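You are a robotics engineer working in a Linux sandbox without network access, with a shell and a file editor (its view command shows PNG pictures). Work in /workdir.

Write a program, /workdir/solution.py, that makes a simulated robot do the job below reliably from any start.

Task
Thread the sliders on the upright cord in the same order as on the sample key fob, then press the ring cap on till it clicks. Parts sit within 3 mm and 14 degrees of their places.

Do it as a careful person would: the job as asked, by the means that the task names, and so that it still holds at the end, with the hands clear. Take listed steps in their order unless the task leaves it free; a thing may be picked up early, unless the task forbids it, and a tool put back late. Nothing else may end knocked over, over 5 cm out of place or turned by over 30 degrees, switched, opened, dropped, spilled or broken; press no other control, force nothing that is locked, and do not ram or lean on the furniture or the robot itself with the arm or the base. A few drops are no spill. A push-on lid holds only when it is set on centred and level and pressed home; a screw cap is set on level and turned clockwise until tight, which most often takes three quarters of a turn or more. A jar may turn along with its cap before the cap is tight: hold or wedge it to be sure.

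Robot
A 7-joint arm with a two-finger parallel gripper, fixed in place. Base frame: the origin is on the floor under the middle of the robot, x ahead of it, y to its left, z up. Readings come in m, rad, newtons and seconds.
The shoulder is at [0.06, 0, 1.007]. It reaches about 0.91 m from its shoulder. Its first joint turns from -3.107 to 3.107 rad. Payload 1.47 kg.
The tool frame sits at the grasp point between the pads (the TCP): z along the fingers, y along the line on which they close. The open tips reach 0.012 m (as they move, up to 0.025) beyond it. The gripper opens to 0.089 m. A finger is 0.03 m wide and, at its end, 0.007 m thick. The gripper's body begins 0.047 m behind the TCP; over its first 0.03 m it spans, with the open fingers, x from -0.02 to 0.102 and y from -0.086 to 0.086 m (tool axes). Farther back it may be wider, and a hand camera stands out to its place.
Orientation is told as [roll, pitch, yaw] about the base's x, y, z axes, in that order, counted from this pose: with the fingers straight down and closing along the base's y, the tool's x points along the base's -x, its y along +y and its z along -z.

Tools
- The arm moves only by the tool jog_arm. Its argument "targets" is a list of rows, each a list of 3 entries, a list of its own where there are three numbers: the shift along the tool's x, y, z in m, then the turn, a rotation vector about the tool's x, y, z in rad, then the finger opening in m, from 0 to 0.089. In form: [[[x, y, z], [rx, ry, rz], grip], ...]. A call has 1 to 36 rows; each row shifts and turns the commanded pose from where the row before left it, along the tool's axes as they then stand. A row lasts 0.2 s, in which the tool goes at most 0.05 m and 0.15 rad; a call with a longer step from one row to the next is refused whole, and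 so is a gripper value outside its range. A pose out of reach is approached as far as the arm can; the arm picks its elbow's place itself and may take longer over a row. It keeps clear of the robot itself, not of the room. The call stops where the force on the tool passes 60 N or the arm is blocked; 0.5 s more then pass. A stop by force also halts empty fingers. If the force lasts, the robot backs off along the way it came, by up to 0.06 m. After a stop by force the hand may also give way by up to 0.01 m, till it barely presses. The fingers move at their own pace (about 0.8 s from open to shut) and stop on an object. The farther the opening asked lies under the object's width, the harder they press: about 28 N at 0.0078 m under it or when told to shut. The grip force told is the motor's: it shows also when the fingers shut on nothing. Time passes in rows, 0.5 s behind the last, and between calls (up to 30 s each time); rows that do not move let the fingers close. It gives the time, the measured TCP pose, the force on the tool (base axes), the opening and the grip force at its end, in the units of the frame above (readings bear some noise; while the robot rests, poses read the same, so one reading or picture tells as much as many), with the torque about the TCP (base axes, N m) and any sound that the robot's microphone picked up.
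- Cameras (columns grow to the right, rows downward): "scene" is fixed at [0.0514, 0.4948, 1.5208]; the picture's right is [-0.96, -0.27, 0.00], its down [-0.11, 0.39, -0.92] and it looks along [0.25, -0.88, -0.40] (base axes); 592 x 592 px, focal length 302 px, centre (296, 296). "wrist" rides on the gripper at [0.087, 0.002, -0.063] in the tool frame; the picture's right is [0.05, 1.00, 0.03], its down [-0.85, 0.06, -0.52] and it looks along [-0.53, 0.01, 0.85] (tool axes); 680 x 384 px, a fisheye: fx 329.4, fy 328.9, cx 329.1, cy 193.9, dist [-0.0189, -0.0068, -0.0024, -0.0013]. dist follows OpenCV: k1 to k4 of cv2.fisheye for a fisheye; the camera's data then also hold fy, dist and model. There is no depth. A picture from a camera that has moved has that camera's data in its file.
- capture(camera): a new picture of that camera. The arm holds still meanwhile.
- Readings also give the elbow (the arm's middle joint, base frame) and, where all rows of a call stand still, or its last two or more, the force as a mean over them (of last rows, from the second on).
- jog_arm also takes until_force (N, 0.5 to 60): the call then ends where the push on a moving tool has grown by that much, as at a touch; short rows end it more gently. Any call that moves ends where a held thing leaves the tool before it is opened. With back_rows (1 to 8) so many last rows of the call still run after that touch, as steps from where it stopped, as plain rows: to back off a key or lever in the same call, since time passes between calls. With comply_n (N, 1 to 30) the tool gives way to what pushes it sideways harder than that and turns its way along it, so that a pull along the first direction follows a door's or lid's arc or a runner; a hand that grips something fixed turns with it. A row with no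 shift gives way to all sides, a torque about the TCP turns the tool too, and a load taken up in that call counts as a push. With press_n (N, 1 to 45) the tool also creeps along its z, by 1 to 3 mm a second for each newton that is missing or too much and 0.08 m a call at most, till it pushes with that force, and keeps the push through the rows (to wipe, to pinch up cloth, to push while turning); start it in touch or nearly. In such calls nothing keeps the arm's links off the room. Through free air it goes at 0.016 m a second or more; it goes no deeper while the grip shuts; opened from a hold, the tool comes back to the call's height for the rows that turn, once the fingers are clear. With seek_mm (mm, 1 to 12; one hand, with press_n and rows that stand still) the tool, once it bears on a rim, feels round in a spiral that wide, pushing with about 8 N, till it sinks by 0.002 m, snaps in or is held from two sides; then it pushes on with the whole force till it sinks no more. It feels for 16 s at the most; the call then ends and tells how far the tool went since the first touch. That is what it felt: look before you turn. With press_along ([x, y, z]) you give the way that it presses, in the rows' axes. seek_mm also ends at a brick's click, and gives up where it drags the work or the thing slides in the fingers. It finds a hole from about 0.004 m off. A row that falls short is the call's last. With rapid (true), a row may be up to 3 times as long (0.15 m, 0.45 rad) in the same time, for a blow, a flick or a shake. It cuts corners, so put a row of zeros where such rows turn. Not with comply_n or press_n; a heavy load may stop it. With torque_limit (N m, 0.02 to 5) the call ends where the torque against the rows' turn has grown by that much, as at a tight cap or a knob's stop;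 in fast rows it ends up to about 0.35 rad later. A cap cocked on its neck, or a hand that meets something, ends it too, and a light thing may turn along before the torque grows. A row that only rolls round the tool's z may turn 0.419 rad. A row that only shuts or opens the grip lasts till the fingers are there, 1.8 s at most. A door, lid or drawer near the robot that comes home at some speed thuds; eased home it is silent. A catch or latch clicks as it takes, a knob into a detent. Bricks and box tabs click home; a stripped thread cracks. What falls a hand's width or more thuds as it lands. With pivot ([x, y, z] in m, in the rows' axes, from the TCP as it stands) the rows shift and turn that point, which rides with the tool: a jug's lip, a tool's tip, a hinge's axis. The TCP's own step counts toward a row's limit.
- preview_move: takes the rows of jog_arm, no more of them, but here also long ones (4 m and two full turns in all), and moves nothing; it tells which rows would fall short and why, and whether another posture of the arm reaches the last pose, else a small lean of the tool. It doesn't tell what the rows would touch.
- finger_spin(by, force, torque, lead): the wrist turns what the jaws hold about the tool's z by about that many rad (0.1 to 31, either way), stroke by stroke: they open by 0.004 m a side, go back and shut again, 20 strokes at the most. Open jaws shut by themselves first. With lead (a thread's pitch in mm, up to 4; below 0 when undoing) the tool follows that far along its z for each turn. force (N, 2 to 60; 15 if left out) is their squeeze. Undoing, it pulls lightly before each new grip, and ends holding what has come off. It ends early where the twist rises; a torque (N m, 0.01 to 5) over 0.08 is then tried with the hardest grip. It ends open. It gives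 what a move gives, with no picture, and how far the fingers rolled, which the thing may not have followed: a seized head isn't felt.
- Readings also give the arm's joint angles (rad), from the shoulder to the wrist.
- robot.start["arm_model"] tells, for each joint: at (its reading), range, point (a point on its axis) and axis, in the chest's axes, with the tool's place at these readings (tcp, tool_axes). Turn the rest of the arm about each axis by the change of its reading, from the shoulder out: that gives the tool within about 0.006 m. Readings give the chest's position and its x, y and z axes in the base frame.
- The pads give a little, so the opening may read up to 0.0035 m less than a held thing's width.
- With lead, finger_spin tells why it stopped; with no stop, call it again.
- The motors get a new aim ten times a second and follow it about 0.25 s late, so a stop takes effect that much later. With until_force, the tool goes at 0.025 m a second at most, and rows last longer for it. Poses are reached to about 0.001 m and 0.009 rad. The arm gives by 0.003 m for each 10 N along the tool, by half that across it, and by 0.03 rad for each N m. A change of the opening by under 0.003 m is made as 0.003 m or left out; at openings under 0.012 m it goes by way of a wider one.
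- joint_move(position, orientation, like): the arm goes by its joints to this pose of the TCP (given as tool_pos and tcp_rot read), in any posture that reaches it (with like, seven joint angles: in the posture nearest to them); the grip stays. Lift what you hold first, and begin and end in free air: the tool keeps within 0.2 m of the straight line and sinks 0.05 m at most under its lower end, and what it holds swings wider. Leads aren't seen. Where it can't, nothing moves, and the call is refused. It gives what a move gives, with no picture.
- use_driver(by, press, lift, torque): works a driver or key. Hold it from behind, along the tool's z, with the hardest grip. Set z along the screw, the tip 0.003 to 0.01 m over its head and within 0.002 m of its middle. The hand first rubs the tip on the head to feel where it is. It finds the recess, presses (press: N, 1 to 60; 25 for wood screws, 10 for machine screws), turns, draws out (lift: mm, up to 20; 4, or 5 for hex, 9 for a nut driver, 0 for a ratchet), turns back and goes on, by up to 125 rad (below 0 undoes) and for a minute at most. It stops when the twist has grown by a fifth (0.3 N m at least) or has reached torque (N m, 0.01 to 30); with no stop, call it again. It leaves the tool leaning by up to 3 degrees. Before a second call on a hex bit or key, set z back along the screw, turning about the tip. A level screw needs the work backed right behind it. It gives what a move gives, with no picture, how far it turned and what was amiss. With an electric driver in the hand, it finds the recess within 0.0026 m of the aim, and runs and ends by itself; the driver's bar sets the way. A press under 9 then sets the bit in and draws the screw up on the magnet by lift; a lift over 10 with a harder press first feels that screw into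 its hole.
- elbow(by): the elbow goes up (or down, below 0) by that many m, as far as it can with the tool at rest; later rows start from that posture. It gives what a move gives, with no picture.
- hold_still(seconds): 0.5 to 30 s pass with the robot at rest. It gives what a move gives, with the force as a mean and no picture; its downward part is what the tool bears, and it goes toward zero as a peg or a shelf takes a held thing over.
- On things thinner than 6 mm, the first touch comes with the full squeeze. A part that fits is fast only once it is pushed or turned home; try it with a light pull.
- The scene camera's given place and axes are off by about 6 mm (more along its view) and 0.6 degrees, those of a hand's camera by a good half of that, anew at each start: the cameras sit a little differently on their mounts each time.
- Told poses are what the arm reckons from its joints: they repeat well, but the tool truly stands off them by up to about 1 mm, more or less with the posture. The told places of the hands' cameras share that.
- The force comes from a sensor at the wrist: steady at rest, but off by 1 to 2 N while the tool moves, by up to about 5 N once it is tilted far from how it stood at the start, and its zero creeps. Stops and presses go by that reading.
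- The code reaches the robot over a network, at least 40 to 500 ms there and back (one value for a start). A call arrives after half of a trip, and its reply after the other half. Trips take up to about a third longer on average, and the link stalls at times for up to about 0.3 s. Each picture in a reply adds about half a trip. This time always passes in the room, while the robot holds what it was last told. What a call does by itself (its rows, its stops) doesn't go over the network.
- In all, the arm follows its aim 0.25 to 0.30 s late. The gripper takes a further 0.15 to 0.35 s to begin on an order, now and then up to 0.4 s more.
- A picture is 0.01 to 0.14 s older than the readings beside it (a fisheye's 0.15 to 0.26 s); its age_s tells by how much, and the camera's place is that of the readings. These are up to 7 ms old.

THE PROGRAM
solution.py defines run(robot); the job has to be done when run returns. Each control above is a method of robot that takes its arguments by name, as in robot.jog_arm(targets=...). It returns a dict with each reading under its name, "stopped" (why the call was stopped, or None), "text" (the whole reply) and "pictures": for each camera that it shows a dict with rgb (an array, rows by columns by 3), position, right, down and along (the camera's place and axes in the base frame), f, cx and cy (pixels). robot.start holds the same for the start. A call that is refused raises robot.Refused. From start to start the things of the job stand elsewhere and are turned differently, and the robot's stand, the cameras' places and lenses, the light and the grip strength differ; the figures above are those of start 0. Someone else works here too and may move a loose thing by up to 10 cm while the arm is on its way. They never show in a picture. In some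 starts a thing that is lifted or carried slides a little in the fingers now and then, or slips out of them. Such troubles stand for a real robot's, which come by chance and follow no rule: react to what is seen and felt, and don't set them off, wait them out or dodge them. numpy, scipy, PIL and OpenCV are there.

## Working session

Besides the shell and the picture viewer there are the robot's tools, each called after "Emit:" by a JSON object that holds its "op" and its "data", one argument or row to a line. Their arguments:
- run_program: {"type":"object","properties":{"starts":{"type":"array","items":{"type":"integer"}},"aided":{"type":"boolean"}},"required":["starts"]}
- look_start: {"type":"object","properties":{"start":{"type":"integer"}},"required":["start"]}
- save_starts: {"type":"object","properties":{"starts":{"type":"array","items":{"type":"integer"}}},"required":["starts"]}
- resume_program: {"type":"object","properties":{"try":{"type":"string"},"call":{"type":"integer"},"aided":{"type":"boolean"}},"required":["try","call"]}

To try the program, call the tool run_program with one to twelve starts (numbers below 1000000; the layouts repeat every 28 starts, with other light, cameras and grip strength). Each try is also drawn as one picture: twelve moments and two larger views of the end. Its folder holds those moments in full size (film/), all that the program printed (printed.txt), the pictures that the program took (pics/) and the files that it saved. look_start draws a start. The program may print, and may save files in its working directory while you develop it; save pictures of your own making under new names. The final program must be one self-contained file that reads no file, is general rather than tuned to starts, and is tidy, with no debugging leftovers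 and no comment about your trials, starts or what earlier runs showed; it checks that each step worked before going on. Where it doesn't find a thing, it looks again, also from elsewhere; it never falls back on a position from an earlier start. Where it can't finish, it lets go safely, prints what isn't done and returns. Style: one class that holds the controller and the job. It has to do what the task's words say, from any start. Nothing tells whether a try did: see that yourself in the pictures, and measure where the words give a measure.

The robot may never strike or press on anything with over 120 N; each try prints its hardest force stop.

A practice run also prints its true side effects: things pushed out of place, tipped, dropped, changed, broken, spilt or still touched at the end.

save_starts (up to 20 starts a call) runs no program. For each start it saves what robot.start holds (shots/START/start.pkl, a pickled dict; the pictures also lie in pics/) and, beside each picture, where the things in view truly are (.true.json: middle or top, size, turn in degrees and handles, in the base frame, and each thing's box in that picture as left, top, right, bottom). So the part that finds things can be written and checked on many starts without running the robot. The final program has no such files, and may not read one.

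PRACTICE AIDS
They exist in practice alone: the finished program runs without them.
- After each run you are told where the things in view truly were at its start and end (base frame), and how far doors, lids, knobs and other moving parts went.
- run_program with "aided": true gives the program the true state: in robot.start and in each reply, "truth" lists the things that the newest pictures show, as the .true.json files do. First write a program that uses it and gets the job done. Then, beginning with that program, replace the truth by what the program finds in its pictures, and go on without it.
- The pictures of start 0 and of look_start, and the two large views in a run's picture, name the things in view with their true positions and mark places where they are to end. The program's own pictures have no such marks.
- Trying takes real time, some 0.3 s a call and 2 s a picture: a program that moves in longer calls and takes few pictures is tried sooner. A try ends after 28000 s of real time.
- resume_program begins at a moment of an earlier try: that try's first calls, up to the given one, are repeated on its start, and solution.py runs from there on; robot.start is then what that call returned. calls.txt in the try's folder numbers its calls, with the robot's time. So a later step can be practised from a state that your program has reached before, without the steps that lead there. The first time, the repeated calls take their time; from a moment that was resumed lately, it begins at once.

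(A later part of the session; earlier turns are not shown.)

Emit:
{"op": "run_program", "data": {
  "starts": [156,157,158,159,160,161,162,163,164,165,166,167]
}}

```text
start 156: the program ran to its end; ended at 576 s after 326 calls; force stops 0; side effects: none; picture: runs/027_start156/film.png
truly, at the start (base frame, m): silver grooved slider middle [0.542, 0.071, 0.812], turned -157.0 degrees; teal ceramic slider middle [0.596, -0.045, 0.813], turned -43.0 degrees; white ceramic slider middle [0.527, -0.293, 0.813], turned -64.0 degrees; copper crystal slider middle [0.465, -0.291, 0.815], turned -75.0 degrees; red ceramic slider middle [0.568, 0.015, 0.813], turned 50.0 degrees; teal ceramic slider middle [0.607, 0.077, 0.813], turned 159.0 degrees; silver grooved slider middle [0.492, -0.38, 0.812], turned -22.0 degrees; ring cap middle [0.445, -0.378, 0.82], turned 33.0 degrees; upright leather cord middle [0.589, -0.196, 0.867], turned -96.0 degrees; blue ceramic slider middle [0.562, -0.038, 0.813], turned -87.0 degrees; bead tray middle [0.584, 0.014, 0.808], turned -87.0 degrees; findings tray middle [0.484, -0.336, 0.809], turned -98.0 degrees
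truly, at the end (base frame, m): silver grooved slider middle [0.59, -0.196, 0.833], turned 83.0 degrees; teal ceramic slider middle [0.589, -0.196, 0.894], turned -96.0 degrees; white ceramic slider middle [0.59, -0.195, 0.855], turned 82.0 degrees; copper crystal slider middle [0.589, -0.196, 0.869], turned -97.0 degrees; red ceramic slider middle [0.589, -0.196, 0.882], turned -96.0 degrees; teal ceramic slider middle [0.589, -0.196, 0.843], turned 81.0 degrees; silver grooved slider middle [0.589, -0.196, 0.905], turned -95.0 degrees; ring cap middle [0.589, -0.196, 0.924], turned 84.0 degrees; upright leather cord middle [0.589, -0.196, 0.867], turned -96.0 degrees; blue ceramic slider middle [0.562, -0.038, 0.813], turned -87.0 degrees; glue cap middle [0.775, -0.154, 0.868], turned -88.0 degrees; bead tray middle [0.584, 0.014, 0.808], turned -87.0 degrees; glue bottle middle [0.775, -0.154, 0.841], turned -88.0 degrees; findings tray middle [0.484, -0.336, 0.809], turned -98.0 degrees; bronze ribbed magnetic clasp half middle [0.749, -0.048, 0.808], turned -116.0 degrees; polishing cloth middle [0.764, -0.247, 0.803], its own corners [[0.7, -0.183, 0.803], [0.702, -0.306, 0.804], [0.824, -0.31, 0.803], [0.823, -0.187, 0.803]], 100% lying open
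truly, parts that move: turntable switch slides from 0 (shut) to 23 (open) mm: 0 at the start, 0 to 0 on the way, 0 at the end
Done: threaded silver, teal, white, copper, red, teal, silver; the cap clicked.

start 157: the program ran to its end; ended at 688 s after 331 calls; force stops 0; side effects: none; picture: runs/027_start157/film.png
truly, at the start (base frame, m): silver grooved slider middle [0.573, 0.028, 0.8], turned -168.0 degrees; teal ceramic slider middle [0.651, -0.115, 0.801], turned -79.0 degrees; white ceramic slider middle [0.604, 0.009, 0.801], turned -123.0 degrees; copper crystal slider middle [0.577, -0.511, 0.804], turned -161.0 degrees; red ceramic slider middle [0.602, -0.416, 0.802], turned -51.0 degrees; teal ceramic slider middle [0.574, -0.039, 0.801], turned 93.0 degrees; silver grooved slider middle [0.558, -0.435, 0.801], turned -135.0 degrees; ring cap middle [0.645, -0.454, 0.808], turned -116.0 degrees; blue ceramic slider middle [0.589, -0.096, 0.801], turned -84.0 degrees; bead tray middle [0.611, -0.046, 0.796], turned -84.0 degrees; upright leather cord middle [0.677, -0.281, 0.853], turned -91.0 degrees
truly, at the end (base frame, m): silver grooved slider middle [0.677, -0.282, 0.82], turned -89.0 degrees; teal ceramic slider middle [0.677, -0.282, 0.83], turned -90.0 degrees; white ceramic slider middle [0.677, -0.281, 0.841], turned -90.0 degrees; copper crystal slider middle [0.678, -0.281, 0.854], turned -95.0 degrees; red ceramic slider middle [0.677, -0.282, 0.867], turned -92.0 degrees; teal ceramic slider middle [0.678, -0.281, 0.878], turned -89.0 degrees; silver grooved slider middle [0.678, -0.281, 0.889], turned -90.0 degrees; ring cap middle [0.677, -0.281, 0.907], turned -86.0 degrees; upright leather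 cord middle [0.677, -0.281, 0.853], turned -91.0 degrees; glue cap middle [0.853, -0.229, 0.854], turned -112.0 degrees; glue bottle middle [0.853, -0.229, 0.828], turned -112.0 degrees; bronze ribbed magnetic clasp half middle [0.774, -0.087, 0.797], turned -83.0 degrees; bronze plain magnetic clasp half middle [0.772, -0.075, 0.797], turned -128.0 degrees; bead tray middle [0.611, -0.046, 0.796], turned -84.0 degrees; polishing cloth middle [0.856, -0.316, 0.792], its own corners [[0.786, -0.258, 0.792], [0.799, -0.38, 0.793], [0.922, -0.373, 0.792], [0.909, -0.25, 0.792]], 100% lying open; findings tray middle [0.6, -0.466, 0.797], turned -67.0 degrees
truly, parts that move: turntable switch slides from 0 (shut) to 24 (open) mm: 0 at the start, 0 to 0 on the way, 0 at the end
Done: threaded silver, teal, white, copper, red, teal, silver; the cap clicked.

start 158: the program ran to its end; ended at 728 s after 359 calls; force stops 0; side effects: none; picture: runs/027_start158/film.png
truly, at the start (base frame, m): silver grooved slider middle [0.567, -0.414, 0.813], turned 21.0 degrees; teal ceramic slider middle [0.554, -0.146, 0.814], turned 63.0 degrees; white ceramic slider middle [0.618, -0.397, 0.814], turned -138.0 degrees; copper crystal slider middle [0.547, -0.012, 0.816], turned 66.0 degrees; red ceramic slider middle [0.605, -0.029, 0.814], turned 134.0 degrees; teal ceramic slider middle [0.531, -0.036, 0.814], turned -120.0 degrees; silver grooved slider middle [0.554, -0.438, 0.813], turned 178.0 degrees; ring cap middle [0.616, -0.441, 0.82], turned 9.0 degrees; upright leather cord middle [0.615, -0.273, 0.869], turned -89.0 degrees; blue ceramic slider middle [0.516, -0.098, 0.814], turned -122.0 degrees; findings tray middle [0.602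, -0.43, 0.809], turned -93.0 degrees; bead tray middle [0.563, -0.072, 0.809], turned -122.0 degrees
truly, at the end (base frame, m): silver grooved slider middle [0.614, -0.273, 0.834], turned -86.0 degrees; teal ceramic slider middle [0.615, -0.273, 0.845], turned 92.0 degrees; white ceramic slider middle [0.615, -0.273, 0.857], turned -77.0 degrees; copper crystal slider middle [0.615, -0.273, 0.871], turned -88.0 degrees; red ceramic slider middle [0.615, -0.274, 0.885], turned 91.0 degrees; teal ceramic slider middle [0.614, -0.273, 0.897], turned -89.0 degrees; silver grooved slider middle [0.615, -0.273, 0.908], turned 92.0 degrees; ring cap middle [0.615, -0.273, 0.927], turned -90.0 degrees; upright leather cord middle [0.615, -0.273, 0.869], turned -89.0 degrees; glue cap middle [0.812, -0.187, 0.87], turned -108.0 degrees; bead tray middle [0.563, -0.072, 0.809], turned -122.0 degrees; glue bottle middle [0.812, -0.187, 0.842], turned -108.0 degrees; findings tray middle [0.602, -0.43, 0.809], turned -93.0 degrees; polishing cloth middle [0.794, -0.304, 0.804], its own corners [[0.723, -0.247, 0.804], [0.739, -0.369, 0.805], [0.862, -0.36, 0.804], [0.846, -0.237, 0.804]], 100% lying open; bronze ribbed magnetic clasp half middle [0.79, -0.093, 0.808], turned -114.0 degrees; bronze plain magnetic clasp half middle [0.794, -0.084, 0.808], turned -161.0 degrees
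truly, parts that move: turntable switch slides from 0 (shut) to 26 (open) mm: 0 at the start, 0 to 0 on the way, 0 at the end
Trying again: the copper part caught on the cord's tip.
Done: threaded silver, teal, white, copper, red, teal, silver; the cap clicked.

start 159: the program ran to its end; ended at 702 s after 341 calls; force stops 0; side effects: none; picture: runs/027_start159/film.png
truly, at the start (base frame, m): silver grooved slider middle [0.582, -0.416, 0.806], turned -23.0 degrees; teal ceramic slider middle [0.598, -0.369, 0.807], turned 168.0 degrees; white ceramic slider middle [0.552, 0.005, 0.807], turned -103.0 degrees; copper crystal slider middle [0.606, -0.452, 0.809], turned 52.0 degrees; red ceramic slider middle [0.582, -0.065, 0.807], turned 84.0 degrees; teal ceramic slider middle [0.588, 0.032, 0.807], turned 15.0 degrees; silver grooved slider middle [0.567, -0.367, 0.806], turned 1.0 degrees; ring cap middle [0.534, 0.047, 0.813], turned -122.0 degrees; blue ceramic slider middle [0.537, -0.072, 0.807], turned -97.0 degrees; bead tray middle [0.569, -0.025, 0.801], turned -97.0 degrees; upright leather cord middle [0.649, -0.223, 0.863], turned -90.0 degrees
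truly, at the end (base frame, m): silver grooved slider middle [0.65, -0.223, 0.828], turned -87.0 degrees; teal ceramic slider middle [0.649, -0.223, 0.892], turned 90.0 degrees; white ceramic slider middle [0.649, -0.224, 0.851], turned -90.0 degrees; copper crystal slider middle [0.649, -0.223, 0.865], turned -90.0 degrees; red ceramic slider middle [0.649, -0.223, 0.88], turned 90.0 degrees; teal ceramic slider middle [0.649, -0.223, 0.839], turned -89.0 degrees; silver grooved slider middle [0.649, -0.223, 0.903], turned -91.0 degrees; ring cap middle [0.649, -0.223, 0.923], turned 91.0 degrees; upright leather cord middle [0.649, -0.223, 0.863], turned -89.0 degrees; bead tray middle [0.569, -0.025, 0.801], turned -97.0 degrees; glue cap middle [0.833, -0.075, 0.865], turned -11.0 degrees; bronze ribbed magnetic clasp half middle [0.791, -0.057, 0.801], turned -110.0 degrees; polishing cloth middle [0.828, -0.254, 0.797], its own corners [[0.757, -0.197, 0.797], [0.773, -0.319, 0.798], [0.896, -0.31, 0.797], [0.88, -0.187, 0.797]], 100% lying open; bronze plain magnetic clasp half middle [0.794, -0.047, 0.801], turned -99.0 degrees; glue bottle middle [0.833, -0.075, 0.836], turned -11.0 degrees; findings tray middle [0.581, -0.399, 0.802], turned -89.0 degrees
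truly, parts that move: turntable switch slides from 0 (shut) to 23 (open) mm: 0 at the start, 0 to 0 on the way, 0 at the end; turntable plate turns from 0 (shut) to 360 (open) degrees: 0 at the start, 0 to 0 on the way, 0 at the end
Done: threaded silver, teal, white, copper, red, teal, silver; the cap clicked.

start 160: the program ran to its end; ended at 608 s after 321 calls; force stops 0; side effects: none; picture: runs/027_start160/film.png
truly, at the start (base frame, m): silver grooved slider middle [0.467, -0.366, 0.813], turned -131.0 degrees; teal ceramic slider middle [0.488, -0.084, 0.814], turned -161.0 degrees; white ceramic slider middle [0.534, -0.373, 0.814], turned 88.0 degrees; copper crystal slider middle [0.521, -0.43, 0.816], turned -29.0 degrees; red ceramic slider middle [0.555, -0.128, 0.814], turned 96.0 degrees; teal ceramic slider middle [0.572, -0.019, 0.814], turned 94.0 degrees; silver grooved slider middle [0.433, -0.417, 0.813], turned -104.0 degrees; ring cap middle [0.521, -0.004, 0.821], turned -176.0 degrees; upright leather cord middle [0.58, -0.28, 0.872], turned -93.0 degrees; blue ceramic slider middle [0.507, -0.138, 0.814], turned -97.0 degrees; glue cap middle [0.69, -0.161, 0.873], turned -21.0 degrees; findings tray middle [0.49, -0.411, 0.808], turned -105.0 degrees; bead tray middle [0.538, -0.087, 0.809], turned -97.0 degrees; glue bottle middle [0.69, -0.161, 0.844], turned -21.0 degrees; bronze ribbed magnetic clasp half middle [0.731, -0.124, 0.809], turned -113.0 degrees; bronze plain magnetic clasp half middle [0.736, -0.113, 0.809], turned -108.0 degrees
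truly, at the end (base frame, m): silver grooved slider middle [0.58, -0.28, 0.836], turned -93.0 degrees; teal ceramic slider middle [0.58, -0.28, 0.901], turned 90.0 degrees; white ceramic slider middle [0.58, -0.28, 0.859], turned 85.0 degrees; copper crystal slider middle [0.58, -0.279, 0.874], turned -95.0 degrees; red ceramic slider middle [0.579, -0.28, 0.888], turned 85.0 degrees; teal ceramic slider middle [0.579, -0.28, 0.847], turned 83.0 degrees; silver grooved slider middle [0.58, -0.28, 0.912], turned -93.0 degrees; ring cap middle [0.58, -0.28, 0.932], turned 89.0 degrees; upright leather cord middle [0.58, -0.28, 0.872], turned -93.0 degrees; glue cap middle [0.69, -0.161, 0.873], turned -21.0 degrees; glue bottle middle [0.69, -0.161, 0.844], turned -21.0 degrees; bead tray middle [0.538, -0.088, 0.809], turned -97.0 degrees; findings tray middle [0.489, -0.411, 0.808], turned -105.0 degrees; polishing cloth middle [0.756, -0.322, 0.804], its own corners [[0.689, -0.261, 0.804], [0.698, -0.384, 0.805], [0.82, -0.382, 0.804], [0.812, -0.259, 0.804]], 100% lying open; bronze ribbed magnetic clasp half middle [0.731, -0.124, 0.809], turned -113.0 degrees; bronze plain magnetic clasp half middle [0.736, -0.113, 0.809], turned -108.0 degrees
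truly, parts that move: turntable switch slides from 0 (shut) to 24 (open) mm: 0 at the start, 0 to 0 on the way, 0 at the end
Done: threaded silver, teal, white, copper, red, teal, silver; the cap clicked.

start 161: the program ran to its end; ended at 679 s after 336 calls; force stops 0; side effects: none; picture: runs/027_start161/film.png
truly, at the start (base frame, m): silver grooved slider middle [0.502, 0.132, 0.811], turned -57.0 degrees; teal ceramic slider middle [0.555, -0.309, 0.812], turned 13.0 degrees; white ceramic slider middle [0.545, 0.039, 0.812], turned 105.0 degrees; copper crystal slider middle [0.523, -0.317, 0.814], turned 95.0 degrees; red ceramic slider middle [0.559, 0.133, 0.812], turned 18.0 degrees; teal ceramic slider middle [0.506, 0.049, 0.812], turned 151.0 degrees; silver grooved slider middle [0.514, -0.287, 0.811], turned -167.0 degrees; ring cap middle [0.532, -0.344, 0.818], turned 43.0 degrees; upright leather cord middle [0.584, -0.147, 0.867], turned -92.0 degrees; findings tray middle [0.531, -0.304, 0.806], turned -105.0 degrees; blue ceramic slider middle [0.517, 0.017, 0.812], turned -85.0 degrees
truly, at the end (base frame, m): silver grooved slider middle [0.585, -0.147, 0.832], turned -91.0 degrees; teal ceramic slider middle [0.585, -0.146, 0.895], turned -93.0 degrees; white ceramic slider middle [0.584, -0.146, 0.855], turned -92.0 degrees; copper crystal slider middle [0.584, -0.147, 0.869], turned -92.0 degrees; red ceramic slider middle [0.584, -0.147, 0.883], turned -93.0 degrees; teal ceramic slider middle [0.584, -0.147, 0.843], turned 102.0 degrees; silver grooved slider middle [0.584, -0.147, 0.906], turned 88.0 degrees; ring cap middle [0.584, -0.147, 0.925], turned 88.0 degrees; upright leather cord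 middle [0.584, -0.147, 0.867], turned -92.0 degrees; blue ceramic slider middle [0.517, 0.017, 0.812], turned -85.0 degrees; glue cap middle [0.771, -0.051, 0.868], turned -104.0 degrees; bead tray middle [0.536, 0.068, 0.807], turned -85.0 degrees; findings tray middle [0.531, -0.304, 0.806], turned -105.0 degrees; glue bottle middle [0.771, -0.051, 0.84], turned -104.0 degrees; polishing cloth middle [0.762, -0.187, 0.802], its own corners [[0.694, -0.126, 0.802], [0.704, -0.249, 0.803], [0.827, -0.246, 0.802], [0.817, -0.122, 0.802]], 100% lying open; bronze ribbed magnetic clasp half middle [0.734, 0.012, 0.806], turned -112.0 degrees
truly, parts that move: turntable plate turns from 0 (shut) to 360 (open) degrees: -0 at the start, -0 to -0 on the way, -0 at the end; turntable switch slides from 0 (shut) to 23 (open) mm: 0 at the start, 0 to 0 on the way, 0 at the end
Done: threaded silver, teal, white, copper, red, teal, silver; the cap clicked.

start 162: the program ran to its end; ended at 667 s after 350 calls; force stops 0; side effects: none; picture: runs/027_start162/film.png
truly, at the start (base frame, m): silver grooved slider middle [0.714, 0.1, 0.819], turned -53.0 degrees; teal ceramic slider middle [0.685, -0.314, 0.82], turned 179.0 degrees; white ceramic slider middle [0.703, 0.013, 0.82], turned -165.0 degrees; copper crystal slider middle [0.661, -0.394, 0.822], turned -99.0 degrees; red ceramic slider middle [0.681, 0.063, 0.82], turned -157.0 degrees; teal ceramic slider middle [0.743, 0.07, 0.82], turned 10.0 degrees; silver grooved slider middle [0.625, -0.391, 0.819], turned 43.0 degrees; ring cap middle [0.639, -0.327, 0.827], turned 70.0 degrees
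truly, at the end (base frame, m): silver grooved slider middle [0.731, -0.16, 0.842], turned -90.0 degrees; teal ceramic slider middle [0.73, -0.16, 0.91], turned 91.0 degrees; white ceramic slider middle [0.73, -0.16, 0.867], turned 103.0 degrees; copper crystal slider middle [0.73, -0.159, 0.882], turned -90.0 degrees; red ceramic slider middle [0.73, -0.16, 0.897], turned 91.0 degrees; teal ceramic slider middle [0.73, -0.16, 0.854], turned -88.0 degrees; silver grooved slider middle [0.73, -0.16, 0.921], turned 90.0 degrees; ring cap middle [0.73, -0.16, 0.942], turned 89.0 degrees; upright leather cord middle [0.73, -0.16, 0.88], turned -91.0 degrees; glue cap middle [0.88, -0.099, 0.881], turned -35.0 degrees; glue bottle middle [0.88, -0.099, 0.851], turned -35.0 degrees; blue ceramic slider middle [0.666, 0.027, 0.82], turned -115.0 degrees; bead tray middle [0.712, 0.061, 0.815], turned -115.0 degrees; polishing cloth middle [0.908, -0.198, 0.81], its own corners [[0.84, -0.139, 0.81], [0.851, -0.261, 0.811], [0.974, -0.256, 0.81], [0.963, -0.133, 0.81]], 100% lying open; bronze ribbed magnetic clasp half middle [0.879, 0.022, 0.815], turned -64.0 degrees; bronze plain magnetic clasp half middle [0.874, 0.032, 0.815], turned -106.0 degrees
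truly, parts that move: turntable switch slides from 0 (shut) to 23 (open) mm: 0 at the start, 0 to 0 on the way, 0 at the end
Done: threaded silver, teal, white, copper, red, teal, silver; the cap clicked.

start 163: the program ran to its end; ended at 618 s after 346 calls; force stops 0; side effects: none; picture: runs/027_start163/film.png
truly, at the start (base frame, m): silver grooved slider middle [0.446, -0.102, 0.8], turned -121.0 degrees; teal ceramic slider middle [0.475, -0.151, 0.801], turned 173.0 degrees; white ceramic slider middle [0.513, -0.444, 0.802], turned 113.0 degrees; copper crystal slider middle [0.44, -0.526, 0.804], turned 177.0 degrees; red ceramic slider middle [0.511, -0.223, 0.801], turned 163.0 degrees; teal ceramic slider middle [0.506, -0.103, 0.801], turned 44.0 degrees; silver grooved slider middle [0.442, -0.469, 0.801], turned -158.0 degrees; ring cap middle [0.49, -0.501, 0.808], turned 113.0 degrees; upright leather cord middle [0.539, -0.322, 0.857], turned -97.0 degrees; blue ceramic slider middle [0.46, -0.205, 0.801], turned -91.0 degrees; bead tray middle [0.487, -0.157, 0.796], turned -91.0 degrees; findings tray middle [0.485, -0.482, 0.796], turned -96.0 degrees; glue cap middle [0.714, -0.232, 0.858], turned -125.0 degrees
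truly, at the end (base frame, m): silver grooved slider middle [0.538, -0.322, 0.822], turned -100.0 degrees; teal ceramic slider middle [0.539, -0.322, 0.885], turned 83.0 degrees; white ceramic slider middle [0.539, -0.321, 0.845], turned 89.0 degrees; copper crystal slider middle [0.539, -0.322, 0.859], turned -93.0 degrees; red ceramic slider middle [0.539, -0.321, 0.873], turned 83.0 degrees; teal ceramic slider middle [0.539, -0.322, 0.833], turned 90.0 degrees; silver grooved slider middle [0.539, -0.322, 0.896], turned -102.0 degrees; ring cap middle [0.539, -0.322, 0.915], turned 82.0 degrees; upright leather cord middle [0.539, -0.322, 0.857], turned -98.0 degrees; blue ceramic slider middle [0.46, -0.205, 0.801], turned -91.0 degrees; glue cap middle [0.714, -0.232, 0.858], turned -125.0 degrees; bead tray middle [0.487, -0.157, 0.796], turned -91.0 degrees; glue bottle middle [0.714, -0.232, 0.83], turned -125.0 degrees; findings tray middle [0.485, -0.482, 0.796], turned -96.0 degrees; bronze ribbed magnetic clasp half middle [0.701, -0.175, 0.796], turned -117.0 degrees; polishing cloth middle [0.713, -0.375, 0.791], its own corners [[0.65, -0.31, 0.791], [0.65, -0.433, 0.792], [0.773, -0.439, 0.791], [0.773, -0.315, 0.791]], 100% lying open
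truly, parts that move: turntable switch slides from 0 (shut) to 25 (open) mm: 0 at the start, 0 to 0 on the way, 0 at the end
Trying again: the fingers did not close on the copper part.
Done: threaded silver, teal, white, copper, red, teal, silver; the cap clicked.

start 164: the program ran to its end; ended at 596 s after 345 calls; force stops 0; side effects: none; picture: runs/027_start164/film.png
truly, at the start (base frame, m): silver grooved slider middle [0.568, -0.436, 0.817], turned -127.0 degrees; white ceramic slider middle [0.554, -0.396, 0.818], turned 179.0 degrees; copper crystal slider middle [0.564, 0.003, 0.82], turned -150.0 degrees; teal ceramic slider middle [0.529, -0.022, 0.818], turned 159.0 degrees; silver grooved slider middle [0.5, -0.375, 0.817], turned 80.0 degrees; ring cap middle [0.526, -0.442, 0.824], turned -50.0 degrees; findings tray middle [0.541, -0.4, 0.813], turned -83.0 degrees
truly, at the end (base frame, m): silver grooved slider middle [0.635, -0.237, 0.837], turned 84.0 degrees; teal ceramic slider middle [0.634, -0.238, 0.847], turned -86.0 degrees; white ceramic slider middle [0.634, -0.238, 0.859], turned 91.0 degrees; copper crystal slider middle [0.635, -0.237, 0.872], turned -91.0 degrees; red ceramic slider middle [0.635, -0.238, 0.886], turned 91.0 degrees; teal ceramic slider middle [0.635, -0.238, 0.897], turned 92.0 degrees; silver grooved slider middle [0.635, -0.238, 0.908], turned 90.0 degrees; ring cap middle [0.635, -0.238, 0.926], turned -91.0 degrees; upright leather cord middle [0.635, -0.238, 0.871], turned -91.0 degrees; glue cap middle [0.749, -0.126, 0.872], turned -121.0 degrees; glue bottle middle [0.749, -0.126, 0.845], turned -121.0 degrees; bead tray middle [0.566, -0.042, 0.813], turned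 -100.0 degrees; bronze ribbed magnetic clasp half middle [0.781, -0.077, 0.813], turned -111.0 degrees; bronze plain magnetic clasp half middle [0.785, -0.066, 0.813], turned -106.0 degrees; polishing cloth middle [0.813, -0.274, 0.808], its own corners [[0.744, -0.215, 0.808], [0.756, -0.338, 0.809], [0.878, -0.332, 0.808], [0.866, -0.209, 0.808]], 100% lying open; findings tray middle [0.541, -0.4, 0.813], turned -83.0 degrees
truly, parts that move: turntable switch slides from 0 (shut) to 22 (open) mm: 0 at the start, 0 to 0 on the way, 0 at the end; turntable plate turns from 0 (shut) to 360 (open) degrees: 0 at the start, 0 to 0 on the way, 0 at the end
Done: threaded silver, teal, white, copper, red, teal, silver; the cap clicked.

start 165: the program ran to its end; ended at 618 s after 332 calls; force stops 0; side effects: none; picture: runs/027_start165/film.png
truly, at the start (base frame, m): silver grooved slider middle [0.548, 0.019, 0.818], turned -101.0 degrees; teal ceramic slider middle [0.561, -0.05, 0.819], turned 38.0 degrees; white ceramic slider middle [0.575, -0.108, 0.819], turned -176.0 degrees; copper crystal slider middle [0.573, -0.433, 0.821], turned 113.0 degrees; red ceramic slider middle [0.589, -0.353, 0.819], turned -176.0 degrees; teal ceramic slider middle [0.618, 0.032, 0.819], turned -172.0 degrees; silver grooved slider middle [0.538, -0.348, 0.818], turned 14.0 degrees; ring cap middle [0.552, -0.401, 0.825], turned -162.0 degrees; upright leather cord middle [0.632, -0.242, 0.871], turned -95.0 degrees; blue ceramic slider middle [0.543, -0.082, 0.819], turned -102.0 degrees; findings tray middle [0.552, -0.39, 0.814], turned -88.0 degrees; bead tray middle [0.579, -0.034, 0.814], turned -102.0 degrees; sample key fob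 middle [0.553, -0.545, 0.873], turned -89.0 degrees; glue cap middle [0.845, -0.182, 0.872], turned -78.0 degrees; polishing cloth middle [0.807, -0.289, 0.81], its own corners [[0.742, -0.226, 0.81], [0.747, -0.349, 0.811], [0.87, -0.351, 0.81], [0.865, -0.228, 0.81]], 100% lying open; bronze ribbed magnetic clasp half middle [0.788, -0.091, 0.815], turned -115.0 degrees
truly, at the end (base frame, m): silver grooved slider middle [0.632, -0.242, 0.838], turned -95.0 degrees; teal ceramic slider middle [0.632, -0.242, 0.897], turned -94.0 degrees; white ceramic slider middle [0.632, -0.242, 0.86], turned 84.0 degrees; copper crystal slider middle [0.632, -0.242, 0.873], turned -98.0 degrees; red ceramic slider middle [0.632, -0.241, 0.886], turned 86.0 degrees; teal ceramic slider middle [0.633, -0.242, 0.848], turned 85.0 degrees; silver grooved slider middle [0.632, -0.242, 0.908], turned -94.0 degrees; ring cap middle [0.632, -0.242, 0.926], turned -95.0 degrees; upright leather cord middle [0.632, -0.242, 0.871], turned -95.0 degrees; bead tray middle [0.579, -0.034, 0.814], turned -101.0 degrees; glue cap middle [0.845, -0.182, 0.872], turned -78.0 degrees; findings tray middle [0.552, -0.39, 0.814], turned -88.0 degrees; bronze ribbed magnetic clasp half middle [0.788, -0.091, 0.815], turned -115.0 degrees; polishing cloth middle [0.807, -0.289, 0.81], its own corners [[0.742, -0.226, 0.81], [0.747, -0.349, 0.811], [0.87, -0.351, 0.81], [0.865, -0.228, 0.81]], 100% lying open; glue bottle middle [0.845, -0.182, 0.846], turned -78.0 degrees; bronze plain magnetic clasp half middle [0.793, -0.08, 0.815], turned 138.0 degrees
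truly, parts that move: turntable switch slides from 0 (shut) to 25 (open) mm: 0 at the start, 0 to 0 on the way, 0 at the end
Done: threaded silver, teal, white, copper, red, teal, silver; the cap clicked.

start 166: the program ran to its end; ended at 618 s after 307 calls; force stops 0; side effects: none; picture: runs/027_start166/film.png
truly, at the start (base frame, m): silver grooved slider middle [0.469, 0.002, 0.807], turned 42.0 degrees; teal ceramic slider middle [0.495, -0.049, 0.808], turned -152.0 degrees; white ceramic slider middle [0.516, -0.385, 0.809], turned -86.0 degrees; copper crystal slider middle [0.552, -0.411, 0.81], turned -2.0 degrees; red ceramic slider middle [0.514, -0.089, 0.808], turned 102.0 degrees; teal ceramic slider middle [0.531, 0.008, 0.808], turned 1.0 degrees; silver grooved slider middle [0.467, -0.414, 0.808], turned 146.0 degrees; ring cap middle [0.482, -0.467, 0.814], turned -149.0 degrees; upright leather cord middle [0.552, -0.265, 0.859], turned -96.0 degrees; findings tray middle [0.516, -0.416, 0.804], turned -68.0 degrees; blue ceramic slider middle [0.485, -0.102, 0.808], turned -90.0 degrees; sample key fob middle [0.432, -0.608, 0.861], turned -91.0 degrees; glue cap middle [0.66, -0.21, 0.86], turned -35.0 degrees; bead tray middle [0.511, -0.055, 0.804], turned -90.0 degrees; glue bottle middle [0.66, -0.21, 0.834], turned -35.0 degrees
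truly, at the end (base frame, m): silver grooved slider middle [0.553, -0.265, 0.827], turned -94.0 degrees; teal ceramic slider middle [0.552, -0.265, 0.885], turned 83.0 degrees; white ceramic slider middle [0.552, -0.265, 0.848], turned -97.0 degrees; copper crystal slider middle [0.552, -0.265, 0.861], turned -95.0 degrees; red ceramic slider middle [0.552, -0.265, 0.874], turned 83.0 degrees; teal ceramic slider middle [0.552, -0.265, 0.837], turned -97.0 degrees; silver grooved slider middle [0.552, -0.265, 0.895], turned -92.0 degrees; ring cap middle [0.552, -0.265, 0.913], turned -95.0 degrees; upright leather cord middle [0.552, -0.265, 0.859], turned -96.0 degrees; glue cap middle [0.66, -0.21, 0.86], turned -35.0 degrees; glue bottle middle [0.66, -0.21, 0.834], turned -35.0 degrees; blue ceramic slider middle [0.485, -0.102, 0.808], turned -90.0 degrees; bead tray middle [0.511, -0.055, 0.804], turned -90.0 degrees; findings tray middle [0.516, -0.416, 0.804], turned -68.0 degrees; bronze ribbed magnetic clasp half middle [0.712, -0.115, 0.803], turned -116.0 degrees; polishing cloth middle [0.727, -0.315, 0.799], its own corners [[0.663, -0.251, 0.799], [0.665, -0.374, 0.8], [0.788, -0.378, 0.799], [0.786, -0.255, 0.799]], 100% lying open
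truly, parts that move: turntable switch slides from 0 (shut) to 25 (open) mm: 0 at the start, 0 to 0 on the way, 0 at the end
Done: threaded silver, teal, white, copper, red, teal, silver; the cap clicked.

start 167: the program ran to its end; ended at 673 s after 329 calls; force stops 0; side effects: none; picture: runs/027_start167/film.png
truly, at the start (base frame, m): teal ceramic slider middle [0.624, -0.242, 0.816], turned 117.0 degrees; white ceramic slider middle [0.551, 0.116, 0.816], turned 83.0 degrees; copper crystal slider middle [0.599, -0.277, 0.818], turned -26.0 degrees; red ceramic slider middle [0.563, 0.042, 0.816], turned 97.0 degrees; teal ceramic slider middle [0.507, 0.098, 0.816], turned -125.0 degrees; ring cap middle [0.584, -0.25, 0.822], turned -104.0 degrees; blue ceramic slider middle [0.499, 0.032, 0.816], turned -86.0 degrees; bead tray middle [0.522, 0.081, 0.811], turned -86.0 degrees
truly, at the end (base frame, m): silver grooved slider middle [0.627, -0.103, 0.835], turned -85.0 degrees; teal ceramic slider middle [0.627, -0.104, 0.893], turned 93.0 degrees; white ceramic slider middle [0.627, -0.104, 0.856], turned 95.0 degrees; copper crystal slider middle [0.628, -0.103, 0.869], turned -85.0 degrees; red ceramic slider middle [0.627, -0.103, 0.882], turned -87.0 degrees; teal ceramic slider middle [0.627, -0.103, 0.845], turned 94.0 degrees; silver grooved slider middle [0.627, -0.103, 0.903], turned 95.0 degrees; ring cap middle [0.627, -0.103, 0.922], turned -86.0 degrees; upright leather cord middle [0.627, -0.103, 0.867], turned -86.0 degrees; glue cap middle [0.715, 0.001, 0.868], turned -111.0 degrees; glue bottle middle [0.715, 0.001, 0.842], turned -111.0 degrees; findings tray middle [0.591, -0.245, 0.811],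 turned -95.0 degrees; bead tray middle [0.522, 0.081, 0.811], turned -86.0 degrees; bronze ribbed magnetic clasp half middle [0.757, 0.072, 0.811], turned -106.0 degrees; polishing cloth middle [0.808, -0.122, 0.806], its own corners [[0.734, -0.07, 0.806], [0.758, -0.191, 0.807], [0.88, -0.172, 0.806], [0.855, -0.051, 0.806]], 100% lying open; bronze plain magnetic clasp half middle [0.76, 0.083, 0.811], turned -47.0 degrees
truly, parts that move: turntable switch slides from 0 (shut) to 26 (open) mm: 0 at the start, 0 to 0 on the way, 0 at the end
Done: threaded silver, teal, white, copper, red, teal, silver; the cap clicked.
```

```bash
cd /workdir && wc -l src/*.py && cat src/j_work.py
```

```text
  198 src/a_geom.py
   59 src/b_bench.py
  126 src/c_cord.py
  115 src/d_parts.py
  177 src/e_read.py
   89 src/f_arm.py
  165 src/g_ctrl.py
  193 src/h_survey.py
   97 src/i_plan.py
  294 src/j_work.py
 1513 total

    # ------------------------------------------------------------ picking

    def locate(self, kind):
        """A part of this kind, just seen standing in a tray, or else toppled or astray."""
        trays = sorted(self.trays, key=lambda tray: all(part.kind != kind for part in tray.parts))
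        for tray in trays:
            self.scan(tray)
            parts = [part for part in tray.parts if part.kind == kind]
            if parts:
                return min(parts, key=lambda part: getattr(self.useful_grasp(part), "cost", np.inf))
        for view, places in self.hiding_places():
            guesses = [self.recognise(view, place, kind) for place in places]
            print("   strays", [(g.kind, round(g.score, 2)) for g in guesses])  #DBG
            for guess in sorted(guesses, key=lambda guess: -guess.score):
                if guess.kind == kind and guess.score > 0.2:
                    part = self.look_closely(guess, bearing(self.arm.shoulder - guess.pos), WIDE_OPEN)
                    if part is not None:
                        return part
        raise RuntimeError(f"no {kind} part was found")

    def hiding_places(self):
        """Yields views with the places in them where a missing part may be: trays first, then the bench."""
        cap = min(self.caps(), key=lambda part: level_gap(part.pos, self.cap_place), default=None)
        for tray in self.trays:
            yield tray.view, [part.pos for part in tray.parts if part.kind not in SLIDERS and part is not cap]
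        spots = [spot + behind * self.cord.axes[:, 1] for spot in self.along_row(0.0, 0.25, -0.25)
                 for behind in (-0.06, 0.14)]
        for spot in sorted(spots, key=lambda spot: level_gap(spot, self.last_place)):
            self.move(grip=WIDE_OPEN)
            view = self.look_down(at_height(spot, self.bench_z), 0.29)
            places = new_lumps(view, self.overviews, self.bench_z + 0.011)
            yield view, [place for place in places if not self.in_tray(place, 0.01)]

    def recognise(self, view, place, kind):
        """The part at a place in a tray or on the bench; one of this kind may lie toppled."""
        foot, white = at_height(place, self.bench_z), bench_white(view)
        if self.in_tray(place):
            foot = at_height(place, self.floor_z())
            white = np.median(colours(view, project(view, foot + loop(0.034, 0.034, 0.0))), axis=0) / FELT_COLOUR
        return identify(view, foot + 0.011 * UP, foot[2], self.scale, white, kind)

    def crystal_side(self, part):
        """The level direction in which a copper slider's crystals face."""
        toward = bearing(self.arm.shoulder - part.pos)
        axes = tool_axes(toward + wrap(bearing(part.axes[:, 0]) - toward, np.pi), LOOK_LEAN)
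        evidence = 0.0
        self.robot.tag("crystals", part)
        for side in (-1, 1):
            self.travel(at_height(part.pos + 0.11 * side * part.axes[:, 1] - axes @ self.eye, self.safe_z), axes)
            view = self.look()
            slant = max(0.0, side * unit(view.pos - part.pos) @ part.axes[:, 1])
            evidence += side * slant ** 2 * np.log(sparkle(view, spot_part(view, part, [0.0], 2), side) / 0.9)
            print("   sparkle", side, round(slant, 2), sparkle(view, spot_part(view, part, [0.0], 2), side))  #DBG
        return np.copysign(1, evidence) * part.axes[:, 1]

    def look_closely(self, part, yaw, opening):
        """The part as seen from straight above with the hand so turned, or None if it isn't there."""
        axes = tool_axes(yaw, LOOK_LEAN)
        for height in np.arange(0.155, 0.25, 0.01):
            pos = self.within_reach(middle_of(part) + height * UP - axes @ self.eye, axes)
            if min(clearance(self.obstacles(), pos, axes, opening)) > 0.012:
                break
        self.robot.tag("close", part, None)
        self.travel(pos, axes, grip=opening)
        seen = self.recognise(self.look(), middle_of(part), part.kind)
        print("   close", round(height, 2), seen.kind, is_upright(seen), round(seen.score, 2), seen.second, np.round((seen.pos - part.pos) * 1e3, 1), round(np.degrees(wrap(bearing(seen.axes[:, 0]) - bearing(part.axes[:, 0]), np.pi))))  #DBG
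        if seen.kind != part.kind or seen.score < 0.18:
            return None
        if is_upright(seen) and seen.axes[:, 0] @ part.axes[:, 0] < 0:
            return nudged(seen, swing=np.pi * UP)
        return seen

    def pick(self, part):
        kind, self.last_place = part.kind, part.pos
        if kind == "copper" and is_upright(part) and self.crystal_side(part) @ part.axes[:, 1] > 0:
            part = nudged(part, swing=np.pi * UP)
        grasp = self.any_grasp(part)
        part = self.look_closely(part, bearing(grasp.axes[:, 1]) - np.pi / 2, grasp.opening)
        if part is None:
            raise RuntimeError(f"the {kind} part is not where it was seen")
        grasp = self.any_grasp(part)
        print("   grasp", grasp.firm, round(grasp.cost, 2), "lean", round(float(-np.arcsin(grasp.axes[2, 0])), 2), "w", round(grasp.width, 4), round(grasp.opening, 4), np.round(grasp.hold, 4), "twist", round(wrist_twist(self.arm, grasp.pos, grasp.axes), 2))  #DBG
        if grasp.axes[:, 1] @ self.aim_axes[:, 1] > 0.9:
            self.move(grasp.pos + 0.04 * UP, grasp.axes, grip=grasp.opening, step=0.02, rest=0)
        else:
            self.travel(grasp.pos + 0.04 * UP, grasp.axes, grip=grasp.opening)
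        self.settle(grasp.hold, part.pos + 0.028 * UP, 0.0008)
        resting = self.force[2]
        if not self.feel((grasp.pos[2] + 0.002 - self.pos[2]) * UP, 3.5, 0.003) and self.pos[2] > grasp.pos[2] + 0.002:
            self.failed_grasps.append(grasp)
            raise RuntimeError("a finger met something beside the part")
        self.move(self.aim_pos - (self.pos - grasp.pos)[2] * UP, step=MM)
        for _ in range(4):
            if self.force[2] > resting + 1.3:
                print("   back off", self.force)  #DBG
                self.move(self.aim_pos + 0.0008 * UP)
        self.move(grip=0.0)
        print("   shut", self.width, np.round((part.pos - self.pos) @ self.axes - grasp.hold, 4), self.force)  #DBG
        if abs(self.width - grasp.width) > (0.002 if is_upright(part) else 0.005):
            self.move(grip=grasp.opening)
            raise RuntimeError(f"the fingers did not close on the {part.kind} part")
        grasp.hold = (part.pos - self.pos) @ self.axes * [1, 0, 1]
        self.held = grasp
        self.robot.tag("held", part, grasp); self.look()  #DBG
        if not self.move(self.aim_pos + 0.035 * UP, step=0.01, rest=0):
            raise RuntimeError(f"the {part.kind} part was not lifted")

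    def set_down(self):
        """Stands the held part on bare felt, turned so that it can be taken well."""
        grasp = self.held
        tray = min(self.trays, key=lambda tray: level_gap(tray.pos, self.arm.shoulder))
        self.scan(tray)
        points = self.obstacles()
        lean = TIPPING_LEAN if grasp.tips else -np.arcsin(grasp.axes[2, 0])
        corners = np.vstack([grasp.hold + self.scale * part_solid(grasp.kind) @ grasp.part_axes.T,
                             [-PAD_HALF, 0, FINGERTIP], [PAD_HALF, 0, FINGERTIP]])
        swings = (0.7, -0.7, 0.35, -0.35, 1.1, -1.1) if grasp.tips else (0.0, 0.8, -0.8, 1.6, -1.6, 2.3, -2.3)
        options = []
        for spot, swing in product(self.free_spots(tray)[:20], swings):
            axes = tool_axes(bearing(self.arm.shoulder - spot) + swing, lean)
            pos = at_height(spot - axes @ grasp.hold, spot[2] - (corners @ axes[2]).min())
            if not self.reaches(pos, axes):
                continue
            room = min(*clearance(points, pos, axes, grasp.opening), 0.003)
            part = Record(kind=grasp.kind, pos=pos + axes @ grasp.hold, axes=axes @ grasp.part_axes, scale=self.scale)
            handy = room >= 0.003 and (grasp.tips or self.useful_grasp(part) is not None)
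            options.append((room + handy, pos, axes))
            if handy:
                break
        _, pos, axes = max(options, key=lambda option: option[0])
        self.travel(pos + 0.025 * UP, axes)
        print("   set down", grasp.tips, swing, self.reply["joint angles"])  #DBG
        if not self.feel(-0.028 * UP, 2.5, 0.0015):
            self.move(self.aim_pos + 0.0005 * UP)
        print("   at", np.round((self.pos - pos) * 1e3, 1))  #DBG
        self.let_go()

    def let_go(self):
        self.held = None
        self.move(grip=self.width + 0.009)

    def fetch(self, kind):
        """Takes a part of this kind so that it can be threaded, moving it first if need be."""
        for _ in range(4):
            self.pick(self.locate(kind))
            if self.held.firm and self.threading_axes(self.held) is not None:
                return
            self.set_down()
        raise RuntimeError(f"no grasp of the {kind} part reaches the cord")

    # ------------------------------------------------------------ threading

    def bare_length(self):
        return (CORD_FREE - sum(SIZES[kind][2] for kind in self.threaded)) * self.scale

    def start_on_cord(self):
        """Brings the held part over the cord's tip and eases it on."""
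        grasp, axes = self.held, self.threading_axes(self.held)
        over, frame = self.cord.pos - axes @ grasp.hold, turn(UP * (bearing(axes[:, 1]) - np.pi / 2))
        lookouts = [over + frame @ offset for offset in TIP_VIEWS]
        self.robot.tag("check", grasp, self.cord)
        self.travel(max(lookouts, key=lambda pos: min(spare_reach(self.arm, pos, axes), REACH_MARGIN - 0.005)), axes)
        cord, _ = fit_cord([self.look()], self.cord, 0.008, [0.002, 0.002, 0, 0, 0, 0, 0], self.mount_error, radius=14)
        if cord is None:
            self.cord_in_doubt = True
            raise RuntimeError("the cord's tip is not where it was")
        print("   cord now", np.round((cord.pos - self.cord.pos) @ self.cord.axes * 1e3, 2), "twist", round(self.reply["joint angles"][6], 2))  #DBG
        self.offered, self.clicked = True, False
        self.move(cord.pos + 0.012 * UP - axes @ grasp.hold, step=0.015, rest=0)
        self.settle(grasp.hold, cord.pos + 0.004 * UP, 0.00036)
        self.robot.tag("over", grasp, cord); self.look()  #DBG
        went = self.feel(-0.01 * UP, 2.5, 0.0007)
        print("   in", went, np.round((self.pos + self.axes @ grasp.hold - cord.pos) @ cord.axes * 1e3, 2), self.force)  #DBG
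        self.robot.tag("in", grasp, cord); self.look()  #DBG
        if not went:
            raise RuntimeError(f"the {grasp.kind} part caught on the cord's tip")

    def thread(self):
        """Lowers the held part along the cord as far as the hand allows, and lets it go."""
        self.start_on_cord()
        if self.held.kind == "cap":
            self.push_down(5, 0.0015, 8)
        else:
            depth = (self.cord.pos - self.pos - self.axes @ self.held.hold)[2]
            self.feel((depth - min(self.held.hold[2] + PALM_DEPTH, self.bare_length() - MM)) * UP, 5, 0.004)
        self.let_go()

    def push_down(self, force, step, count, surge=0.0):
        """Pushes in small steps, keeping the tool from straying, up to that force or a click.

        Without a click, the push then briefly grows by the share given as surge.
        """
        line, resting, start = self.pos, self.force[2], self.aim_pos
        for _ in range(count):
            if self.clicked or not self.move(self.aim_pos + at_height(0.7 * (line - self.pos), -step), step=MM):
                break
            print("   push", self.force, np.round((self.pos - line) * 1e3, 1))  #DBG
            if self.force[2] - resting > force:
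                if surge and not self.clicked:
                    peak = self.aim_pos + surge * (self.aim_pos - start), self.aim_axes
                    self.follow([peak] * 5 + [(self.aim_pos, self.aim_axes)], step=0.002, rest=0)
                    print("   surge", self.force, np.round((self.pos - line) * 1e3, 1))  #DBG
                break
        self.move(at_height(start, self.pos[2] + MM), step=0.003)

    def press_cap(self):
        """Presses on the cap's ring with the shut fingertips."""
        top = self.cord.pos + (CAP_HEIGHT - CAP_SOCKET) * self.scale * UP
        for lean in (0.0, -0.1, -0.2, -0.3):
            axes = tool_axes(bearing(-self.cord.axes[:, 1]), lean)
            if self.reaches(top + 0.02 * UP - FINGERTIP * axes[:, 2], axes):
                break
        self.travel(top + 0.025 * UP - FINGERTIP * axes[:, 2], axes, grip=0.0)
        self.settle(FINGERTIP * UP, top + 0.012 * UP, 0.0007)
        self.feel(-0.015 * UP, 3, 0.001)
        print("   touch ring", (self.pos + FINGERTIP * self.axes[:, 2] - top)[2])  #DBG
        self.push_down(32, 0.0025, 20, surge=0.5)
        self.robot.tag("press"); self.look()  #DBG
        if not self.clicked:
            raise RuntimeError("the cap did not click")

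    def is_on_cord(self, kind):
        """Sees whether a part of this kind has joined those on the cord."""
        self.robot.tag("stack", self.cord, self.bench_z, self.threaded + [kind])
        bare = slice(column_rows(CORD_HEIGHT - self.bare_length() / self.scale) + 5, column_rows(CORD_HEIGHT) - 5)
        for swing in np.copysign(0.7, self.reply["joint angles"][6]) * np.array([1, -1]):
            shares = self.look_at_column(self.cord.pos, swing)
            hidden = shares["cord"][bare] < 0.4
            covered = hidden.sum() / min(len(hidden), column_rows(SIZES[kind][2]))
            print("   covered", kind, covered)  #DBG
            if covered < 0.25:
                return False
            if covered < 1.4 and shares["silver" if kind == "cap" else kind][bare][hidden].mean() > 0.3:
                return True
        self.cord_in_doubt = True
        raise RuntimeError("the cord does not look as it should")

    # ------------------------------------------------------------ the job

    def add(self, kind):
        """Puts a part of this kind on the cord, going on from wherever a trouble left things."""
        print("ADD", kind, self.reply["t"])  #DBG
        if self.held is not None:
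            self.set_down()
        if self.cord_in_doubt:
            self.find_cord()
        if not (self.offered and self.is_on_cord(kind)):
            self.offered = False
            self.fetch(kind)
            self.thread()
            if not self.is_on_cord(kind):
                raise RuntimeError(f"the {kind} part is not on the cord")
        if kind == "cap" and not self.clicked:
            self.press_cap()
            if not self.is_on_cord(kind):
                raise RuntimeError("the cap came off the cord")
        self.threaded.append(kind)
        self.offered = False

    def persist(self, step, *arguments, tries=3):
        """Runs a step until it ends without a trouble."""
        for _ in range(tries - 1):
            try:
                return step(*arguments)
            except self.troubles as trouble:
                print(f"Trying again: {trouble}.")
        return step(*arguments)

    def withdraw(self):
        """Puts back whatever is held and lifts the hand clear."""
        if self.held is not None:
            self.set_down()
        self.rise()

    def job(self):
        try:
            for step in (self.find_bench, self.find_cord, self.find_trays, self.touch_felt,
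                         self.read_sample, self.find_clutter):
                self.persist(step)
            for kind in self.order + ["cap"]:
                self.persist(self.add, kind, tries=8)
            print(f"Done: threaded {', '.join(self.order)}; the cap clicked.")
        except self.troubles as trouble:
            left = self.order[len(self.threaded):] if self.order else ["all sliders"]
            print(f"Not done: {trouble}. Still to be put on: {', '.join(left + ['the cap'])}.")
        try:
            self.persist(self.withdraw)
        except self.troubles as trouble:
            print(f"The hand could not be withdrawn: {trouble}.")


def run(robot):
    FobThreader(robot).job()
```

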